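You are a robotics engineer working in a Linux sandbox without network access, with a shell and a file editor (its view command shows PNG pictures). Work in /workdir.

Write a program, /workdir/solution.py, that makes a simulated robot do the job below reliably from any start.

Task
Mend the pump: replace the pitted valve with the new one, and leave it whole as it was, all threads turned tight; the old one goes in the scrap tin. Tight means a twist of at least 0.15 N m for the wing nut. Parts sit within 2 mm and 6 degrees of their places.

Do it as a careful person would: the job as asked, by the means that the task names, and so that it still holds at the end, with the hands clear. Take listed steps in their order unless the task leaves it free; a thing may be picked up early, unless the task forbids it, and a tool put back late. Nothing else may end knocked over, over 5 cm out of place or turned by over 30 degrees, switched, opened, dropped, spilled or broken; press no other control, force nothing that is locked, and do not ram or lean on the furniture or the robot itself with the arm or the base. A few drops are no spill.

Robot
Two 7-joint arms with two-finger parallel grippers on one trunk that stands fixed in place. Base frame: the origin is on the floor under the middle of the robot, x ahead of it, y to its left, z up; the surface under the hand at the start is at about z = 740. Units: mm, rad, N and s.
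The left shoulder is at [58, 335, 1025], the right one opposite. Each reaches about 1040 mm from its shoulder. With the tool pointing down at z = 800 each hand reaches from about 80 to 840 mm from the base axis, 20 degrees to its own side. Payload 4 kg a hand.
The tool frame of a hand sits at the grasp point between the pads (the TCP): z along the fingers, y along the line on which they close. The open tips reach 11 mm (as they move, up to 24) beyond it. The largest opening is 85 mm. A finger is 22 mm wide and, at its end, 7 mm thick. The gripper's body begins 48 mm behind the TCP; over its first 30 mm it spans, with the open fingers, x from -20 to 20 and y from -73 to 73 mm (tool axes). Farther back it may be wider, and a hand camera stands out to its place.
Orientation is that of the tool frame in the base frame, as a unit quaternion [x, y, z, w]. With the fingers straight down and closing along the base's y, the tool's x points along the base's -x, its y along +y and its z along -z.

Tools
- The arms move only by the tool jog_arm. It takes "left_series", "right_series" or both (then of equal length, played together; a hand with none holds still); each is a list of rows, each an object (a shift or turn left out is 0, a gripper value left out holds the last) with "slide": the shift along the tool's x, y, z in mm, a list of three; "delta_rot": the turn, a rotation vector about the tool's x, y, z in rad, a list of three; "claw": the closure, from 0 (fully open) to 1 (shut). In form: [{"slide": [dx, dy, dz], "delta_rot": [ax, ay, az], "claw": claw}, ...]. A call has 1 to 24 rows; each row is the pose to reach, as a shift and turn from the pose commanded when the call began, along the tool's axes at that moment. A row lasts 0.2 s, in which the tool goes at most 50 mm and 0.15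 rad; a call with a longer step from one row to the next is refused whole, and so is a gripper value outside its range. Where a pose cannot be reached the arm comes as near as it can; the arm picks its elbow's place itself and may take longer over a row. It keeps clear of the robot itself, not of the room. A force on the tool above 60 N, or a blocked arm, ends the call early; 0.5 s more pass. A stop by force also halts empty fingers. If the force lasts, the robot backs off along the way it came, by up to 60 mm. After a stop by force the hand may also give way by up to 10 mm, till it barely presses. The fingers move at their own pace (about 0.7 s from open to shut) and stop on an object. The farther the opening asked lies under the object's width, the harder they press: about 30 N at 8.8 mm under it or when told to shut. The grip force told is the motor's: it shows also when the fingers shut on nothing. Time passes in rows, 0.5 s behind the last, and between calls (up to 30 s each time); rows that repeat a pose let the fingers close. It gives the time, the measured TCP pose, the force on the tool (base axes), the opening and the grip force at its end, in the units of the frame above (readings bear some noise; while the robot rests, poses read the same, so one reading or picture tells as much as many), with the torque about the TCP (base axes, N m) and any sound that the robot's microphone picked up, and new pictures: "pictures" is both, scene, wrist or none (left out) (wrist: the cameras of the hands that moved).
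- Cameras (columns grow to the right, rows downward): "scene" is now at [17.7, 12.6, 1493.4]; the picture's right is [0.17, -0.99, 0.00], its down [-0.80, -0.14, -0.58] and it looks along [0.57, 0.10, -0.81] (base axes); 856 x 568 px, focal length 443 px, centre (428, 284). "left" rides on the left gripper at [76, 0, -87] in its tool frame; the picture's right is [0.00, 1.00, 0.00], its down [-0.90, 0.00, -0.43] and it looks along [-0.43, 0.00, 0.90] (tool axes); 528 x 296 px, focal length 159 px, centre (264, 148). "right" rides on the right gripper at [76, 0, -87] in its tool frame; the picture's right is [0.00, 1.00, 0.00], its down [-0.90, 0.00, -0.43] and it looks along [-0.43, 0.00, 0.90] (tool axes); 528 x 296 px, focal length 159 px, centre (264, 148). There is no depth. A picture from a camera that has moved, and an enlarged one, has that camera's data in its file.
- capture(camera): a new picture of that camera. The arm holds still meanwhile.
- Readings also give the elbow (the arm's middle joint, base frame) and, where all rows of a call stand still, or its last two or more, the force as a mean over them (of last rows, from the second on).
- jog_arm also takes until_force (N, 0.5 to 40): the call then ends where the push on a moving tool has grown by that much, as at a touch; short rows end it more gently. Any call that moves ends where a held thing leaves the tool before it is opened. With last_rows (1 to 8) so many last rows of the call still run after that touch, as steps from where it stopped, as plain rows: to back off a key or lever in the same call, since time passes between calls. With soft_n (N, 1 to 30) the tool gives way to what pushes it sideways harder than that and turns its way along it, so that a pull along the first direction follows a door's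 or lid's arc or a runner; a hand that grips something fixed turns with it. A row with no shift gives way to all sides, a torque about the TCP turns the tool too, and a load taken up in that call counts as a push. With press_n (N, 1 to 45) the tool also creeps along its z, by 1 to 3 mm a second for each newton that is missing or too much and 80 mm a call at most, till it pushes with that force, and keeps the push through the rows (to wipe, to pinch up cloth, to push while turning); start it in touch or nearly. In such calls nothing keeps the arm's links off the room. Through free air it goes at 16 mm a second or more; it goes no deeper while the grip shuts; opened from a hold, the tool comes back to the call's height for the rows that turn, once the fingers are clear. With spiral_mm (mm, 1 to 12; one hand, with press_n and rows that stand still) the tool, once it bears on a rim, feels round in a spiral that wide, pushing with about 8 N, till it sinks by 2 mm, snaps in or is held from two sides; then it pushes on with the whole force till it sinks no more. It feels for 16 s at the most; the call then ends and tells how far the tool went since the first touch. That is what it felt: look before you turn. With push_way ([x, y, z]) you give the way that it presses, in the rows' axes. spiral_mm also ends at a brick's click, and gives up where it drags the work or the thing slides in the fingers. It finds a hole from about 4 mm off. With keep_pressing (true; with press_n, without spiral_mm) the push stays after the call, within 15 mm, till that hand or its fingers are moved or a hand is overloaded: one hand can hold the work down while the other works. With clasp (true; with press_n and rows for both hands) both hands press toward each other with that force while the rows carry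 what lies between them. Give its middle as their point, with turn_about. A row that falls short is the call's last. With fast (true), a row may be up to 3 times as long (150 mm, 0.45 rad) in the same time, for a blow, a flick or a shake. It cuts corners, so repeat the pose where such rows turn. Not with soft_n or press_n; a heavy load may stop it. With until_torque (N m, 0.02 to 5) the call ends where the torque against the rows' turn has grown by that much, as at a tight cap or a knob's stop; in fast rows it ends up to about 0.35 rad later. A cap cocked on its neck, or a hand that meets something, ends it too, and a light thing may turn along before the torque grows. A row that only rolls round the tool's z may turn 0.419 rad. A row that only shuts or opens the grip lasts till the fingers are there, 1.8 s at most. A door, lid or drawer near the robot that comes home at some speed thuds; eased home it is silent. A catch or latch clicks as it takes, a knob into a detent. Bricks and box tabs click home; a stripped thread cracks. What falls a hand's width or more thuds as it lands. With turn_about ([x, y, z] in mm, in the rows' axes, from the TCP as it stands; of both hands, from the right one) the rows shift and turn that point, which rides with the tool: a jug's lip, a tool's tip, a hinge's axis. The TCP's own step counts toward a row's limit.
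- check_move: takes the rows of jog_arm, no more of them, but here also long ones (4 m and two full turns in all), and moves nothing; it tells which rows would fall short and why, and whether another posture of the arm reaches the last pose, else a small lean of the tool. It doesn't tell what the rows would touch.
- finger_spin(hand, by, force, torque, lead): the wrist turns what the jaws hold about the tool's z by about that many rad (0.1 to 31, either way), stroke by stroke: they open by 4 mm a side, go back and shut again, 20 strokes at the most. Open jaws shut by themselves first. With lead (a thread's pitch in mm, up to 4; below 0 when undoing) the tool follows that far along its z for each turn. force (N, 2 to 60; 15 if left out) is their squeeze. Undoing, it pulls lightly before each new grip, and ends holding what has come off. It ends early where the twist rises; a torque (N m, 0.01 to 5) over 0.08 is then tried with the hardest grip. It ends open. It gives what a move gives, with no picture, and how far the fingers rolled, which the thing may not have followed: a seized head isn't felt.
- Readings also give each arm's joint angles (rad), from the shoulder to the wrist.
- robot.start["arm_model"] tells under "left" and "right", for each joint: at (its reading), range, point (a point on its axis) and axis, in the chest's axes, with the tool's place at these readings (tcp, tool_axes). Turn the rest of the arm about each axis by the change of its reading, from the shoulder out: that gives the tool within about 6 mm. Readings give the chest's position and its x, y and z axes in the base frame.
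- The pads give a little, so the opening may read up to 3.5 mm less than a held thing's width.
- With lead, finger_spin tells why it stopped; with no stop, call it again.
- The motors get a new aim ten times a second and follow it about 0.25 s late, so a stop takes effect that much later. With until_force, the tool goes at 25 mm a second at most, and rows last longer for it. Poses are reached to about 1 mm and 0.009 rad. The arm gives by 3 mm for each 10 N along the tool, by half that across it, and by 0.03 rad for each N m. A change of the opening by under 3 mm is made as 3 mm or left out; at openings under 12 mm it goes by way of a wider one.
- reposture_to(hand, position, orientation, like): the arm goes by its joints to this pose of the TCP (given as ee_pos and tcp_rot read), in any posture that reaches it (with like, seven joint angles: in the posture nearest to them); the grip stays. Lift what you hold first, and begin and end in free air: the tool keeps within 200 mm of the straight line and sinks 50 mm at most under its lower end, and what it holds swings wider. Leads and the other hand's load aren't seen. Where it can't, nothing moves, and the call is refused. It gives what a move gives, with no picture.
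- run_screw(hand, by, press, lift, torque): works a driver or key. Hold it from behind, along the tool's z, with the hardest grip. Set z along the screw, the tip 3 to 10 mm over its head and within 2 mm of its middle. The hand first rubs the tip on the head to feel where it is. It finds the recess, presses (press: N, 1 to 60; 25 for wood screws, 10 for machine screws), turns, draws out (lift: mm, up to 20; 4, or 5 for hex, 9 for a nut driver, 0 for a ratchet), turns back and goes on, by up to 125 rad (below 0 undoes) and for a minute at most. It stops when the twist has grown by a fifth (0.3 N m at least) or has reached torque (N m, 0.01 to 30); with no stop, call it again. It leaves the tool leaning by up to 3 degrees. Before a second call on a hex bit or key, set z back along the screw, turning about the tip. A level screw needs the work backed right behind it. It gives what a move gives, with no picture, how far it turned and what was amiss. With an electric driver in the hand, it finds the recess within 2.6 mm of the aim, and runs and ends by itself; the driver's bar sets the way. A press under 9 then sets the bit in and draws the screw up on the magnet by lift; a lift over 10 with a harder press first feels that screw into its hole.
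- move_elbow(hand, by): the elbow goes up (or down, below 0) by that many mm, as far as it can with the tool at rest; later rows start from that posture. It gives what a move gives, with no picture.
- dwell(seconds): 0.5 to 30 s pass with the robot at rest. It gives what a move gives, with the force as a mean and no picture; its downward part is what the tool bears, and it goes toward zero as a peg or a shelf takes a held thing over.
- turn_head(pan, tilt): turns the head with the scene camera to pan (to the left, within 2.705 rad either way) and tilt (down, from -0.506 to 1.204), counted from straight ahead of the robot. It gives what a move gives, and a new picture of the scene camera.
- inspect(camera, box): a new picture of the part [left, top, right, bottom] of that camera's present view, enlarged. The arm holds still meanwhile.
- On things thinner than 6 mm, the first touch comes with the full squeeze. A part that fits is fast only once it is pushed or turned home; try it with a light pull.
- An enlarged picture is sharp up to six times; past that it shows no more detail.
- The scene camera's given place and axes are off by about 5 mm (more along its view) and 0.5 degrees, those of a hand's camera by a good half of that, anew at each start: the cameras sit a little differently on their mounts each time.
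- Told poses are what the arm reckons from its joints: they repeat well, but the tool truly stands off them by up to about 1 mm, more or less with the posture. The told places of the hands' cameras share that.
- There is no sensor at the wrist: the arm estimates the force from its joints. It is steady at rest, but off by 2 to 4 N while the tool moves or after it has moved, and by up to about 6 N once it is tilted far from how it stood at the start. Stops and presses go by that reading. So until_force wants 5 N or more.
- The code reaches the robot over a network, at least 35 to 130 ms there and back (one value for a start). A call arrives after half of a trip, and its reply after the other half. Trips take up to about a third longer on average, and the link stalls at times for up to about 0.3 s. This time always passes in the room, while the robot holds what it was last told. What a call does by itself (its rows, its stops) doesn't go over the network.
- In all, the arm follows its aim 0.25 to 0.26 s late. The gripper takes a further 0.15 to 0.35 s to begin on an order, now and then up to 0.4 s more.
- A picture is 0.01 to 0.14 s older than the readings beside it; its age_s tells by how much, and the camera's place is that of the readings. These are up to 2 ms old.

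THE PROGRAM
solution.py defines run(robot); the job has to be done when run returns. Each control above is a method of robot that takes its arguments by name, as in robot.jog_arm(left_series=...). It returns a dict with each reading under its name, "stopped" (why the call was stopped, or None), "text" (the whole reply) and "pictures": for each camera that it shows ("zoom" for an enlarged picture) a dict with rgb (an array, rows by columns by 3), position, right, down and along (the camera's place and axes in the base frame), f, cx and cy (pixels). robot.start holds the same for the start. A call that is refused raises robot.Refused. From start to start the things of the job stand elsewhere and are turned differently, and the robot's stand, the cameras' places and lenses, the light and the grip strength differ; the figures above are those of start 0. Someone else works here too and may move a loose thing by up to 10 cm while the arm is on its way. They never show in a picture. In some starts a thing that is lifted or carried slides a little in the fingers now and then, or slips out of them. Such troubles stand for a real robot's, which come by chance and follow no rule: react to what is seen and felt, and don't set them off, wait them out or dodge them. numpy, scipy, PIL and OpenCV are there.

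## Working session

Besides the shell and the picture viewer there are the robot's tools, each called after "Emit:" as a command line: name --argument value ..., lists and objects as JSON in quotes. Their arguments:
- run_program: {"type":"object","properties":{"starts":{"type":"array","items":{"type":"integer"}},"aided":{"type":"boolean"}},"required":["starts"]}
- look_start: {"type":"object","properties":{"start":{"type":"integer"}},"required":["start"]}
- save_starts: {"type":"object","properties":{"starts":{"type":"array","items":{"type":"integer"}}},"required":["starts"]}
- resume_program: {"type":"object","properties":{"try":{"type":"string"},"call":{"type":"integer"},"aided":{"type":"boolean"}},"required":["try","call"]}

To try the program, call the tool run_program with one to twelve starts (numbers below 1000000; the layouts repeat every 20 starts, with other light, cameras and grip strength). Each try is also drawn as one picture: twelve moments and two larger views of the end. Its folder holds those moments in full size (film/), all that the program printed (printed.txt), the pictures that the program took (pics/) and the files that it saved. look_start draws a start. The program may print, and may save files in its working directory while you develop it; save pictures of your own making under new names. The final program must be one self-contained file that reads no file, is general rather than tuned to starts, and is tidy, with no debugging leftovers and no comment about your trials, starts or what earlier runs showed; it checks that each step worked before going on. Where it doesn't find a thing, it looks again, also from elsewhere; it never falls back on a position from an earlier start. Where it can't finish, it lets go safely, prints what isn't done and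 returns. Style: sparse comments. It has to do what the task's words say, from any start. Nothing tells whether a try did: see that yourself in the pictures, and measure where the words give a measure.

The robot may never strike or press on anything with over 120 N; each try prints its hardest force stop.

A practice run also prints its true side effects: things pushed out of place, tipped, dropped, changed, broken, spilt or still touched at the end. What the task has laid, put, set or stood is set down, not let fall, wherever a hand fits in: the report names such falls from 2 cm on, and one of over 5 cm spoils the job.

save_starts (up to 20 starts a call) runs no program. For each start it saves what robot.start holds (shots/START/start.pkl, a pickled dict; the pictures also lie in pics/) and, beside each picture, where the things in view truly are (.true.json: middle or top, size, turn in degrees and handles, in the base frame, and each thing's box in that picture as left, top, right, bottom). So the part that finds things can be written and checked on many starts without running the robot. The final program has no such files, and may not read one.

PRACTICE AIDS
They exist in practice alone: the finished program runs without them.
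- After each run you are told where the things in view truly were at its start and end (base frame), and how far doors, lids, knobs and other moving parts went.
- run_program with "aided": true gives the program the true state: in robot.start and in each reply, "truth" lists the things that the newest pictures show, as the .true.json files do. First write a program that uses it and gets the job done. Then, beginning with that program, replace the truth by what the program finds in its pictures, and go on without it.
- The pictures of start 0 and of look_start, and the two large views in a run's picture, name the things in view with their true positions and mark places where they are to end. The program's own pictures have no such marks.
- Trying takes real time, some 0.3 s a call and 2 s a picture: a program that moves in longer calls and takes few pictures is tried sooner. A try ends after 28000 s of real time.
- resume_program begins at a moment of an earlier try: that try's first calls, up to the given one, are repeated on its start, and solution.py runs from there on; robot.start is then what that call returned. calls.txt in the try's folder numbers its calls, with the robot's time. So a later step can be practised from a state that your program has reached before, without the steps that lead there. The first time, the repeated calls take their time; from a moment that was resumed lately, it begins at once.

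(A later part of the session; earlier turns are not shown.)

Emit:
run_program --starts '[1012,1013,1014,1015,1016,1017,1018,1019,1020,1024,1026,1027]'

```text
start 1012: the program ran to its end; ended at 847 s after 416 calls; force stops 0; side effects: none; picture: runs/037_start1012/film.png
truly, at the start (base frame, mm): new valve middle [373.0, 47.0, 773.0], turned 49.0 degrees; air vessel middle [465.0, 50.0, 838.0], turned -90.0 degrees; clamp bar middle [465.0, 50.0, 864.0], turned -90.0 degrees; wing nut middle [465.0, 90.0, 879.0], turned -90.0 degrees; wing nut middle [465.0, 10.0, 879.0], turned -90.0 degrees; pump tin top [530.0, -125.0, 759.0], turned -90.0 degrees; feed pump middle [495.0, 50.0, 817.0], turned -90.0 degrees; pump kit board middle [460.0, 50.0, 758.0], turned -90.0 degrees; safety valve middle [405.0, 365.0, 769.0], turned -90.0 degrees; grease cup middle [325.0, 365.0, 758.0], turned -90.0 degrees; engine lamp middle [403.0, 435.0, 773.0], turned -90.0 degrees; scrap tin middle [530.0, -125.0, 766.0], turned -90.0 degrees
truly, at the end (base frame, mm): new valve middle [466.0, 49.0, 816.0], turned 49.0 degrees; air vessel middle [466.0, 49.0, 838.0], turned -91.0 degrees; clamp bar middle [466.0, 49.0, 864.0], turned -90.0 degrees; wing nut middle [466.0, 89.0, 879.0], turned 81.0 degrees; wing nut middle [466.0, 9.0, 879.0], turned 88.0 degrees; pitted valve middle [530.0, -127.0, 777.0], turned 0.0 degrees; pump tin top [530.0, -125.0, 759.0], turned -90.0 degrees; whistle middle [405.0, 500.0, 777.0], turned -90.0 degrees; engine lamp middle [403.0, 435.0, 773.0], turned -90.0 degrees; carrying block middle [520.0, 445.0, 752.0], turned -90.0 degrees; safety valve middle [405.0, 365.0, 769.0], turned -90.0 degrees;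 wooden tray middle [420.0, -370.0, 754.0], turned -90.0 degrees; engine lamp middle [323.0, 500.0, 773.0], turned -90.0 degrees; grease cup middle [325.0, 435.0, 758.0], turned -90.0 degrees; grease cup middle [325.0, 365.0, 758.0], turned -90.0 degrees; duster middle [673.0, -360.0, 753.0], its own corners [[563.0, -258.0, 745.0], [572.0, -473.0, 741.0], [780.0, -488.0, 741.0], [784.0, -235.0, 741.0]], 37% lying open
Trouble: the new valve is not where it was.
The pump is mended.

start 1013: the program ran to its end; ended at 906 s after 448 calls; force stops 0; side effects: none; picture: runs/037_start1013/film.png
truly, at the start (base frame, mm): new valve middle [618.0, 229.0, 761.0], turned 150.0 degrees; air vessel middle [465.0, 50.0, 838.0], turned -90.0 degrees; clamp bar middle [465.0, 50.0, 864.0], turned -90.0 degrees; wing nut middle [465.0, 90.0, 879.0], turned -90.0 degrees; wing nut middle [465.0, 10.0, 879.0], turned -90.0 degrees; pump tin top [530.0, -125.0, 759.0], turned -90.0 degrees; scrap tin middle [530.0, -125.0, 766.0], turned -90.0 degrees; feed pump middle [495.0, 50.0, 817.0], turned -90.0 degrees; pump kit board middle [460.0, 50.0, 758.0], turned -90.0 degrees; wooden tray middle [420.0, -370.0, 754.0], turned -90.0 degrees; safety valve middle [405.0, 365.0, 769.0], turned -90.0 degrees; grease cup middle [325.0, 365.0, 758.0], turned -90.0 degrees
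truly, at the end (base frame, mm): new valve middle [466.0, 49.0, 816.0], turned -125.0 degrees; air vessel middle [466.0, 49.0, 838.0], turned 10.0 degrees; clamp bar middle [466.0, 49.0, 864.0], turned -90.0 degrees; wing nut middle [466.0, 90.0, 879.0], turned 87.0 degrees; wing nut middle [466.0, 10.0, 879.0], turned 91.0 degrees; pitted valve middle [532.0, -124.0, 777.0], turned 0.0 degrees; pump tin top [530.0, -125.0, 759.0], turned -90.0 degrees; whistle middle [405.0, 500.0, 777.0], turned -90.0 degrees; engine lamp middle [403.0, 435.0, 773.0], turned -90.0 degrees; carrying block middle [520.0, 445.0, 752.0], turned -90.0 degrees; safety valve middle [405.0, 365.0, 769.0], turned -90.0 degrees; wooden tray middle [420.0, -370.0, 754.0], turned -90.0 degrees; engine lamp middle [323.0, 500.0, 773.0], turned -90.0 degrees; grease cup middle [325.0, 435.0, 758.0], turned -90.0 degrees; grease cup middle [325.0, 365.0, 758.0], turned -90.0 degrees; duster middle [673.0, -360.0, 753.0], its own corners [[563.0, -258.0, 745.0], [572.0, -473.0, 741.0], [780.0, -488.0, 741.0], [784.0, -235.0, 741.0]], 37% lying open
Trouble: the air vessel slipped out of the fingers.
The pump is mended.

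start 1014: the program ran to its end; ended at 787 s after 391 calls; force stops 0; side effects: none; picture: runs/037_start1014/film.png
truly, at the start (base frame, mm): new valve middle [460.0, 225.0, 773.0], turned -79.0 degrees; air vessel middle [515.0, 100.0, 838.0], turned -90.0 degrees; clamp bar middle [515.0, 100.0, 864.0], turned -90.0 degrees; wing nut middle [515.0, 140.0, 879.0], turned -90.0 degrees; wing nut middle [515.0, 60.0, 879.0], turned -90.0 degrees; pump tin top [580.0, -75.0, 759.0], turned -90.0 degrees; feed pump middle [545.0, 100.0, 817.0], turned -90.0 degrees; pump kit board middle [510.0, 100.0, 758.0], turned -90.0 degrees; safety valve middle [455.0, 415.0, 769.0], turned -90.0 degrees; grease cup middle [375.0, 415.0, 758.0], turned -90.0 degrees; engine lamp middle [453.0, 485.0, 773.0], turned -90.0 degrees; grease cup middle [375.0, 485.0, 758.0], turned -90.0 degrees; scrap tin middle [580.0, -75.0, 766.0], turned -90.0 degrees
truly, at the end (base frame, mm): new valve middle [516.0, 99.0, 816.0], turned -70.0 degrees; air vessel middle [516.0, 99.0, 838.0], turned -84.0 degrees; clamp bar middle [516.0, 99.0, 864.0], turned -90.0 degrees; wing nut middle [516.0, 139.0, 879.0], turned 87.0 degrees; wing nut middle [516.0, 59.0, 879.0], turned 97.0 degrees; pitted valve middle [582.0, -77.0, 777.0], turned 180.0 degrees; pump tin top [580.0, -75.0, 759.0], turned -90.0 degrees; engine lamp middle [453.0, 485.0, 773.0], turned -90.0 degrees; whistle middle [455.0, 550.0, 777.0], turned -90.0 degrees; safety valve middle [455.0, 415.0, 769.0], turned -90.0 degrees; grease cup middle [375.0, 485.0, 758.0], turned -90.0 degrees; carrying block middle [570.0, 495.0, 752.0], turned -90.0 degrees; engine lamp middle [373.0,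 550.0, 773.0], turned -90.0 degrees; grease cup middle [375.0, 415.0, 758.0], turned -90.0 degrees; wooden tray middle [470.0, -320.0, 754.0], turned -90.0 degrees; duster middle [723.0, -310.0, 753.0], its own corners [[613.0, -208.0, 745.0], [622.0, -423.0, 741.0], [830.0, -438.0, 741.0], [834.0, -185.0, 741.0]], 37% lying open
The pump is mended.

start 1015: the program ran to its end; ended at 813 s after 401 calls; force stops 0; side effects: none; picture: runs/037_start1015/film.png
truly, at the start (base frame, mm): new valve middle [578.0, 28.0, 773.0], turned -11.0 degrees; air vessel middle [565.0, -100.0, 838.0], turned -90.0 degrees; clamp bar middle [565.0, -100.0, 864.0], turned -90.0 degrees; wing nut middle [565.0, -60.0, 879.0], turned -90.0 degrees; wing nut middle [565.0, -140.0, 879.0], turned -90.0 degrees; pump tin top [630.0, -275.0, 759.0], turned -90.0 degrees; scrap tin middle [630.0, -275.0, 766.0], turned -90.0 degrees; wooden tray middle [520.0, -520.0, 754.0], turned -90.0 degrees; grease cup middle [425.0, 215.0, 758.0], turned -90.0 degrees; safety valve middle [505.0, 215.0, 769.0], turned -90.0 degrees; feed pump middle [595.0, -100.0, 817.0], turned -90.0 degrees; grease cup middle [425.0, 285.0, 758.0], turned -90.0 degrees; pump kit board middle [560.0, -100.0, 758.0], turned -90.0 degrees; engine lamp middle [503.0, 285.0, 773.0], turned -90.0 degrees
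truly, at the end (base frame, mm): new valve middle [565.0, -99.0, 816.0], turned 8.0 degrees; air vessel middle [565.0, -99.0, 838.0], turned -96.0 degrees; clamp bar middle [565.0, -99.0, 864.0], turned -90.0 degrees; wing nut middle [565.0, -59.0, 879.0], turned 134.0 degrees; wing nut middle [565.0, -139.0, 879.0], turned -44.0 degrees; pitted valve middle [629.0, -273.0, 777.0], turned -10.0 degrees; pump tin top [630.0, -275.0, 759.0], turned -90.0 degrees; whistle middle [505.0, 350.0, 777.0], turned -90.0 degrees; wooden tray middle [520.0, -520.0, 754.0], turned -90.0 degrees; engine lamp middle [423.0, 350.0, 773.0], turned -90.0 degrees; engine lamp middle [503.0, 285.0, 773.0], turned -90.0 degrees; grease cup middle [425.0, 285.0, 758.0], turned -90.0 degrees; carrying block middle [620.0, 295.0, 752.0], turned -90.0 degrees; scrap tin middle [630.0, -275.0, 766.0], turned -90.0 degrees; safety valve middle [505.0, 215.0, 769.0], turned -90.0 degrees; grease cup middle [425.0, 215.0, 758.0], turned -90.0 degrees
The pump is mended.

start 1016: the program ran to its end; ended at 850 s after 441 calls; force stops 0; side effects: none; picture: runs/037_start1016/film.png
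truly, at the start (base frame, mm): new valve middle [587.0, 134.0, 767.0], turned -92.0 degrees; air vessel middle [465.0, -50.0, 838.0], turned -90.0 degrees; clamp bar middle [465.0, -50.0, 864.0], turned -90.0 degrees; wing nut middle [465.0, -10.0, 879.0], turned -90.0 degrees; wing nut middle [465.0, -90.0, 879.0], turned -90.0 degrees; pump tin top [530.0, -225.0, 759.0], turned -90.0 degrees; scrap tin middle [530.0, -225.0, 766.0], turned -90.0 degrees; wooden tray middle [420.0, -470.0, 754.0], turned -90.0 degrees; feed pump middle [495.0, -50.0, 817.0], turned -90.0 degrees; pump kit board middle [460.0, -50.0, 758.0], turned -90.0 degrees; safety valve middle [405.0, 265.0, 769.0], turned -90.0 degrees; grease cup middle [325.0, 265.0, 758.0], turned -90.0 degrees; duster middle [673.0, -460.0, 753.0], its own corners [[563.0, -358.0, 745.0], [573.0, -572.0, 741.0], [780.0, -588.0, 741.0], [784.0, -335.0, 741.0]], 37% lying open
truly, at the end (base frame, mm): new valve middle [465.0, -49.0, 816.0], turned -176.0 degrees; air vessel middle [465.0, -49.0, 838.0], turned -95.0 degrees; clamp bar middle [465.0, -49.0, 864.0], turned -90.0 degrees; wing nut middle [466.0, -9.0, 879.0], turned -41.0 degrees; wing nut middle [465.0, -89.0, 879.0], turned 65.0 degrees; pitted valve middle [530.0, -223.0, 777.0], turned 0.0 degrees; pump tin top [530.0, -225.0, 759.0], turned -90.0 degrees; whistle middle [405.0, 400.0, 777.0], turned -90.0 degrees; wooden tray middle [420.0, -470.0, 754.0], turned -90.0 degrees; engine lamp middle [403.0, 335.0, 773.0], turned -90.0 degrees; carrying block middle [520.0, 345.0, 752.0], turned -90.0 degrees; engine lamp middle [323.0, 400.0, 773.0], turned -90.0 degrees; duster middle [673.0, -460.0, 753.0], its own corners [[563.0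, -358.0, 745.0], [573.0, -572.0, 741.0], [780.0, -588.0, 741.0], [784.0, -335.0, 741.0]], 37% lying open; grease cup middle [325.0, 335.0, 758.0], turned -90.0 degrees; safety valve middle [405.0, 265.0, 769.0], turned -90.0 degrees; scrap tin middle [530.0, -225.0, 766.0], turned -90.0 degrees
The pump is mended.

start 1017: the program ran to its end; ended at 879 s after 447 calls; force stops 0; side effects: none; picture: runs/037_start1017/film.png
truly, at the start (base frame, mm): new valve middle [633.0, 130.0, 773.0], turned 161.0 degrees; air vessel middle [515.0, -100.0, 838.0], turned -90.0 degrees; clamp bar middle [515.0, -100.0, 864.0], turned -90.0 degrees; wing nut middle [515.0, -60.0, 879.0], turned -90.0 degrees; wing nut middle [515.0, -140.0, 879.0], turned -90.0 degrees; pump tin top [580.0, -275.0, 759.0], turned -90.0 degrees; feed pump middle [545.0, -100.0, 817.0], turned -90.0 degrees; grease cup middle [375.0, 215.0, 758.0], turned -90.0 degrees; safety valve middle [455.0, 215.0, 769.0], turned -90.0 degrees; scrap tin middle [580.0, -275.0, 766.0], turned -90.0 degrees
truly, at the end (base frame, mm): new valve middle [516.0, -101.0, 816.0], turned -101.0 degrees; air vessel middle [515.0, -101.0, 838.0], turned -93.0 degrees; clamp bar middle [515.0, -101.0, 864.0], turned -90.0 degrees; wing nut middle [516.0, -60.0, 879.0], turned -22.0 degrees; wing nut middle [516.0, -140.0, 879.0], turned -35.0 degrees; pitted valve middle [580.0, -274.0, 777.0], turned 0.0 degrees; pump tin top [580.0, -275.0, 759.0], turned -90.0 degrees; wooden tray middle [470.0, -520.0, 754.0], turned -90.0 degrees; whistle middle [455.0, 350.0, 777.0], turned -90.0 degrees; engine lamp middle [373.0, 350.0, 773.0], turned -90.0 degrees; engine lamp middle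 [453.0, 285.0, 773.0], turned -90.0 degrees; carrying block middle [570.0, 295.0, 752.0], turned -90.0 degrees; grease cup middle [375.0, 285.0, 758.0], turned -90.0 degrees; scrap tin middle [580.0, -275.0, 766.0], turned -90.0 degrees; duster middle [723.0, -510.0, 753.0], its own corners [[613.0, -408.0, 745.0], [622.0, -623.0, 741.0], [830.0, -638.0, 741.0], [834.0, -385.0, 741.0]], 37% lying open; safety valve middle [455.0, 215.0, 769.0], turned -90.0 degrees
Trouble: the air vessel slipped out of the fingers.
Trouble: the air vessel is not where it was.
The pump is mended.

start 1018: the program ran to its end; ended at 883 s after 434 calls; force stops 0; side effects: none; picture: runs/037_start1018/film.png
truly, at the start (base frame, mm): new valve middle [596.0, 102.0, 773.0], turned 93.0 degrees; air vessel middle [565.0, 0.0, 838.0], turned -90.0 degrees; clamp bar middle [565.0, 0.0, 864.0], turned -90.0 degrees; wing nut middle [565.0, 40.0, 879.0], turned -90.0 degrees; wing nut middle [565.0, -40.0, 879.0], turned -90.0 degrees; pump tin top [630.0, -175.0, 759.0], turned -90.0 degrees; grease cup middle [425.0, 315.0, 758.0], turned -90.0 degrees; safety valve middle [505.0, 315.0, 769.0], turned -90.0 degrees; scrap tin middle [630.0, -175.0, 766.0], turned -90.0 degrees; feed pump middle [595.0, 0.0, 817.0], turned -90.0 degrees; pump kit board middle [560.0, 0.0, 758.0], turned -90.0 degrees; engine lamp middle [503.0, 385.0, 773.0], turned -90.0 degrees; grease cup middle [425.0, 385.0, 758.0], turned -90.0 degrees
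truly, at the end (base frame, mm): new valve middle [566.0, 0.0, 816.0], turned -38.0 degrees; air vessel middle [566.0, -1.0, 838.0], turned -88.0 degrees; clamp bar middle [566.0, -1.0, 864.0], turned -90.0 degrees; wing nut middle [566.0, 40.0, 879.0], turned 140.0 degrees; wing nut middle [566.0, -40.0, 879.0], turned 82.0 degrees; pitted valve middle [632.0, -174.0, 777.0], turned 0.0 degrees; pump tin top [630.0, -175.0, 759.0], turned -90.0 degrees; whistle middle [505.0, 450.0, 777.0], turned -90.0 degrees; engine lamp middle [423.0, 450.0, 773.0], turned -90.0 degrees; engine lamp middle [503.0, 385.0, 773.0], turned -90.0 degrees; grease cup middle [425.0, 385.0, 758.0], turned -90.0 degrees; wooden tray middle [520.0, -420.0, 754.0], turned -90.0 degrees; safety valve middle [505.0, 315.0, 769.0], turned -90.0 degrees; grease cup middle [425.0, 315.0, 758.0], turned -90.0 degrees; carrying block middle [620.0, 395.0, 752.0], turned -90.0 degrees; duster middle [773.0, -410.0, 753.0], its own corners [[663.0, -308.0, 745.0], [673.0, -522.0, 741.0], [880.0, -538.0, 741.0], [884.0, -285.0, 741.0]], 37% lying open
Trouble: the new valve slipped out of the fingers.
The pump is mended.

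start 1019: the program ran to its end; ended at 803 s after 406 calls; force stops 0; side effects: none; picture: runs/037_start1019/film.png
truly, at the start (base frame, mm): new valve middle [481.0, 180.0, 773.0], turned -34.0 degrees; air vessel middle [515.0, 50.0, 838.0], turned -90.0 degrees; clamp bar middle [515.0, 50.0, 864.0], turned -90.0 degrees; wing nut middle [515.0, 90.0, 879.0], turned -90.0 degrees; wing nut middle [515.0, 10.0, 879.0], turned -90.0 degrees; pump tin top [580.0, -125.0, 759.0], turned -90.0 degrees; feed pump middle [545.0, 50.0, 817.0], turned -90.0 degrees; safety valve middle [455.0, 365.0, 769.0], turned -90.0 degrees; scrap tin middle [580.0, -125.0, 766.0], turned -90.0 degrees; grease cup middle [375.0, 365.0, 758.0], turned -90.0 degrees; pump kit board middle [510.0, 50.0, 758.0], turned -90.0 degrees; engine lamp middle [453.0, 435.0, 773.0], turned -90.0 degrees; grease cup middle [375.0, 435.0, 758.0], turned -90.0 degrees
truly, at the end (base frame, mm): new valve middle [516.0, 49.0, 816.0], turned -16.0 degrees; air vessel middle [516.0, 49.0, 838.0], turned -88.0 degrees; clamp bar middle [516.0, 49.0, 864.0], turned -90.0 degrees; wing nut middle [516.0, 89.0, 879.0], turned 77.0 degrees; wing nut middle [516.0, 9.0, 879.0], turned 80.0 degrees; pitted valve middle [580.0, -123.0, 777.0], turned 0.0 degrees; pump tin top [580.0, -125.0, 759.0], turned -90.0 degrees; whistle middle [455.0, 500.0, 777.0], turned -90.0 degrees; engine lamp middle [453.0, 435.0, 773.0], turned -90.0 degrees; engine lamp middle [373.0, 500.0, 773.0], turned -90.0 degrees; safety valve middle [455.0, 365.0, 769.0], turned -90.0 degrees; grease cup middle [375.0, 435.0, 758.0], turned -90.0 degrees; carrying block middle [570.0, 445.0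, 752.0], turned -90.0 degrees; wooden tray middle [470.0, -370.0, 754.0], turned -90.0 degrees; grease cup middle [375.0, 365.0, 758.0], turned -90.0 degrees; duster middle [723.0, -360.0, 753.0], its own corners [[613.0, -258.0, 745.0], [623.0, -472.0, 741.0], [830.0, -488.0, 741.0], [834.0, -235.0, 741.0]], 37% lying open
The pump is mended.

start 1020: the program ran to its end; ended at 838 s after 397 calls; force stops 0; side effects: none; picture: runs/037_start1020/film.png
truly, at the start (base frame, mm): new valve middle [721.0, 251.0, 773.0], turned -132.0 degrees; air vessel middle [615.0, 50.0, 838.0], turned -90.0 degrees; clamp bar middle [615.0, 50.0, 864.0], turned -90.0 degrees; wing nut middle [615.0, 90.0, 879.0], turned -90.0 degrees; wing nut middle [615.0, 10.0, 879.0], turned -90.0 degrees; pump tin top [625.0, -89.0, 759.0], turned -86.0 degrees; scrap tin middle [625.0, -89.0, 766.0], turned -86.0 degrees; feed pump middle [645.0, 50.0, 817.0], turned -90.0 degrees; grease cup middle [475.0, 365.0, 758.0], turned -90.0 degrees
truly, at the end (base frame, mm): new valve middle [616.0, 49.0, 816.0], turned -47.0 degrees; air vessel middle [616.0, 49.0, 838.0], turned -96.0 degrees; clamp bar middle [616.0, 49.0, 864.0], turned -90.0 degrees; wing nut middle [616.0, 89.0, 879.0], turned 78.0 degrees; wing nut middle [616.0, 9.0, 879.0], turned 93.0 degrees; pitted valve middle [627.0, -88.0, 777.0], turned 0.0 degrees; pump tin top [625.0, -89.0, 759.0], turned -86.0 degrees; engine lamp middle [473.0, 500.0, 773.0], turned -90.0 degrees; whistle middle [555.0, 500.0, 777.0], turned -90.0 degrees; grease cup middle [475.0, 435.0, 758.0], turned -90.0 degrees; engine lamp middle [553.0, 435.0, 773.0], turned -90.0 degrees; grease cup middle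 [475.0, 365.0, 758.0], turned -90.0 degrees; safety valve middle [555.0, 365.0, 769.0], turned -90.0 degrees; wooden tray middle [570.0, -370.0, 754.0], turned -90.0 degrees; carrying block middle [670.0, 445.0, 752.0], turned -90.0 degrees; duster middle [823.0, -360.0, 753.0], its own corners [[713.0, -258.0, 745.0], [722.0, -473.0, 741.0], [930.0, -488.0, 741.0], [934.0, -235.0, 741.0]], 37% lying open
The pump is mended.

start 1024: the program ran to its end; ended at 829 s after 396 calls; force stops 0; side effects: none; picture: runs/037_start1024/film.png
truly, at the start (base frame, mm): new valve middle [600.0, 58.0, 773.0], turned -125.0 degrees; air vessel middle [665.0, -50.0, 838.0], turned -90.0 degrees; clamp bar middle [665.0, -50.0, 864.0], turned -90.0 degrees; wing nut middle [665.0, -10.0, 879.0], turned -90.0 degrees; wing nut middle [665.0, -90.0, 879.0], turned -90.0 degrees; pump tin top [730.0, -225.0, 759.0], turned -90.0 degrees; grease cup middle [525.0, 265.0, 758.0], turned -90.0 degrees; safety valve middle [605.0, 265.0, 769.0], turned -90.0 degrees; grease cup middle [525.0, 335.0, 758.0], turned -90.0 degrees; engine lamp middle [603.0, 335.0, 773.0], turned -90.0 degrees; engine lamp middle [523.0, 400.0, 773.0], turned -90.0 degrees; whistle middle [605.0, 400.0, 777.0], turned -90.0 degrees; feed pump middle [695.0, -50.0, 817.0], turned -90.0 degrees; pump kit board middle [660.0, -50.0, 758.0], turned -90.0 degrees
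truly, at the end (base frame, mm): new valve middle [665.0, -48.0, 816.0], turned -130.0 degrees; air vessel middle [665.0, -49.0, 838.0], turned -94.0 degrees; clamp bar middle [665.0, -49.0, 864.0], turned -90.0 degrees; wing nut middle [665.0, -9.0, 879.0], turned 149.0 degrees; wing nut middle [665.0, -89.0, 879.0], turned -38.0 degrees; pitted valve middle [729.0, -223.0, 777.0], turned 0.0 degrees; pump tin top [730.0, -224.0, 759.0], turned -90.0 degrees; engine lamp middle [523.0, 400.0, 773.0], turned -90.0 degrees; whistle middle [605.0, 400.0, 777.0], turned -90.0 degrees; grease cup middle [525.0, 335.0, 758.0], turned -90.0 degrees; wooden tray middle [620.0, -470.0, 754.0], turned -90.0 degrees; engine lamp middle [603.0, 335.0, 773.0], turned -90.0 degrees; grease cup middle [525.0, 265.0, 758.0], turned -90.0 degrees; safety valve middle [605.0, 265.0, 769.0], turned -90.0 degrees; carrying block middle [720.0, 345.0, 752.0], turned -90.0 degrees; scrap tin middle [730.0, -224.0, 766.0], turned -90.0 degrees
The pump is mended.

start 1026: the program ran to its end; ended at 873 s after 430 calls; force stops 0; side effects: none; picture: runs/037_start1026/film.png
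truly, at the start (base frame, mm): new valve middle [619.0, 282.0, 754.0], turned 70.0 degrees; air vessel middle [515.0, 0.0, 838.0], turned -90.0 degrees; clamp bar middle [515.0, 0.0, 864.0], turned -90.0 degrees; wing nut middle [515.0, 40.0, 879.0], turned -90.0 degrees; wing nut middle [515.0, -40.0, 879.0], turned -90.0 degrees; pump tin top [580.0, -175.0, 759.0], turned -90.0 degrees; safety valve middle [455.0, 315.0, 769.0], turned -90.0 degrees; grease cup middle [375.0, 315.0, 758.0], turned -90.0 degrees; feed pump middle [545.0, 0.0, 817.0], turned -90.0 degrees; pump kit board middle [510.0, 0.0, 758.0], turned -90.0 degrees; scrap tin middle [580.0, -175.0, 766.0], turned -90.0 degrees; engine lamp middle [453.0, 385.0, 773.0], turned -90.0 degrees; grease cup middle [375.0, 385.0, 758.0], turned -90.0 degrees; whistle middle [455.0, 450.0, 777.0], turned -90.0 degrees; wooden tray middle [470.0, -420.0, 754.0], turned -90.0 degrees; carrying block middle [570.0, 395.0, 752.0], turned -90.0 degrees
truly, at the end (base frame, mm): new valve middle [515.0, 0.0, 816.0], turned -78.0 degrees; air vessel middle [516.0, -1.0, 838.0], turned -102.0 degrees; clamp bar middle [516.0, -1.0, 864.0], turned -90.0 degrees; wing nut middle [516.0, 39.0, 879.0], turned 103.0 degrees; wing nut middle [516.0, -41.0, 879.0], turned 144.0 degrees; pitted valve middle [580.0, -175.0, 777.0], turned 0.0 degrees; pump tin top [580.0, -175.0, 759.0], turned -90.0 degrees; whistle middle [455.0, 450.0, 777.0], turned -90.0 degrees; engine lamp middle [453.0, 385.0, 773.0], turned -90.0 degrees; wooden tray middle [470.0, -420.0, 754.0], turned -90.0 degrees; engine lamp middle [373.0, 450.0, 773.0], turned -90.0 degrees; carrying block middle [570.0, 395.0, 752.0], turned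 -90.0 degrees; grease cup middle [375.0, 385.0, 758.0], turned -90.0 degrees; safety valve middle [455.0, 315.0, 769.0], turned -90.0 degrees; grease cup middle [375.0, 315.0, 758.0], turned -90.0 degrees; duster middle [723.0, -410.0, 753.0], its own corners [[613.0, -308.0, 745.0], [623.0, -522.0, 741.0], [830.0, -538.0, 741.0], [834.0, -285.0, 741.0]], 37% lying open
The pump is mended.

start 1027: the program ran to its end; ended at 826 s after 424 calls; force stops 0; side effects: none; picture: runs/037_start1027/film.png
truly, at the start (base frame, mm): new valve middle [553.0, 71.0, 767.0], turned -105.0 degrees; air vessel middle [565.0, -100.0, 838.0], turned -90.0 degrees; clamp bar middle [565.0, -100.0, 864.0], turned -90.0 degrees; wing nut middle [565.0, -60.0, 879.0], turned -90.0 degrees; wing nut middle [565.0, -140.0, 879.0], turned -90.0 degrees; pump tin top [575.0, -239.0, 759.0], turned 7.0 degrees; grease cup middle [425.0, 215.0, 758.0], turned -90.0 degrees; safety valve middle [505.0, 215.0, 769.0], turned -90.0 degrees; engine lamp middle [503.0, 285.0, 773.0], turned -90.0 degrees; grease cup middle [425.0, 285.0, 758.0], turned -90.0 degrees; whistle middle [505.0, 350.0, 777.0], turned -90.0 degrees; engine lamp middle [423.0, 350.0, 773.0], turned -90.0 degrees; carrying block middle [620.0, 295.0, 752.0], turned -90.0 degrees; feed pump middle [595.0, -100.0, 817.0], turned -90.0 degrees; pump kit board middle [560.0, -100.0, 758.0], turned -90.0 degrees; scrap tin middle [575.0, -239.0, 766.0], turned 7.0 degrees
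truly, at the end (base frame, mm): new valve middle [566.0, -99.0, 816.0], turned 36.0 degrees; air vessel middle [566.0, -99.0, 838.0], turned -97.0 degrees; clamp bar middle [566.0, -100.0, 864.0], turned -90.0 degrees; wing nut middle [566.0, -59.0, 879.0], turned -38.0 degrees; wing nut middle [566.0, -139.0, 879.0], turned 130.0 degrees; pitted valve middle [575.0, -237.0, 777.0], turned 0.0 degrees; pump tin top [575.0, -239.0, 759.0], turned 6.0 degrees; whistle middle [505.0, 350.0, 777.0], turned -90.0 degrees; wooden tray middle [520.0, -520.0, 754.0], turned -90.0 degrees; engine lamp middle [423.0, 350.0, 773.0], turned -90.0 degrees; engine lamp middle [503.0, 285.0, 773.0], turned -90.0 degrees; grease cup middle [425.0, 285.0, 758.0], turned -90.0 degrees; carrying block middle [620.0, 295.0, 752.0], turned -90.0 degrees; safety valve middle [505.0, 215.0, 769.0], turned -90.0 degrees; scrap tin middle [575.0, -239.0, 766.0], turned 6.0 degrees; grease cup middle [425.0, 215.0, 758.0], turned -90.0 degrees
The pump is mended.
```

View /workdir/runs/037_start1017/film.png

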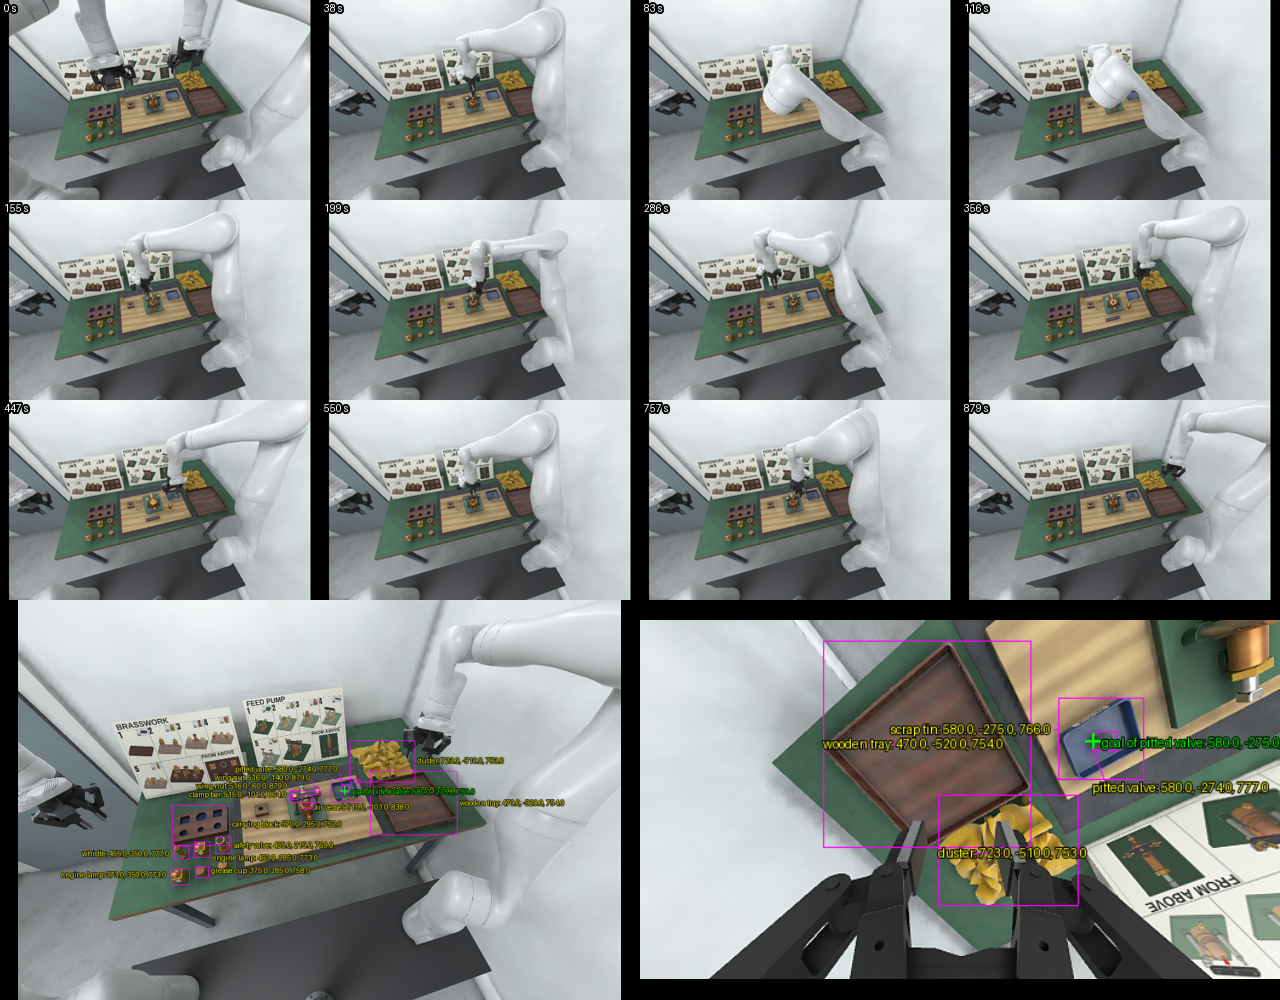

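```bash
cd /workdir; md5sum solution.py old/v5/solution.py; grep -c "truth\|pickle\|open(" solution.py; grep -H "Trouble\|Not done" runs/035_*/printed.txt runs/037_*/printed.txt
```

```text
565e882a720265100e2c4e4b6001ecea  solution.py
565e882a720265100e2c4e4b6001ecea  old/v5/solution.py
0
runs/035_start1001/printed.txt:Trouble: the fingers did not close on the clamp bar.
runs/035_start1003/printed.txt:Trouble: the clamp bar has shifted in the fingers.
runs/035_start1004/printed.txt:Trouble: the fingers did not close on the left wing nut.
runs/035_start1006/printed.txt:Trouble: the pitted valve slipped out of the fingers.
runs/035_start1007/printed.txt:Trouble: the air vessel is not where it was.
runs/035_start1010/printed.txt:Trouble: the fingers did not close on the left wing nut.
runs/037_start1012/printed.txt:Trouble: the new valve is not where it was.
runs/037_start1013/printed.txt:Trouble: the air vessel slipped out of the fingers.
runs/037_start1017/printed.txt:Trouble: the air vessel slipped out of the fingers.
runs/037_start1017/printed.txt:Trouble: the air vessel is not where it was.
runs/037_start1018/printed.txt:Trouble: the new valve slipped out of the fingers.
```

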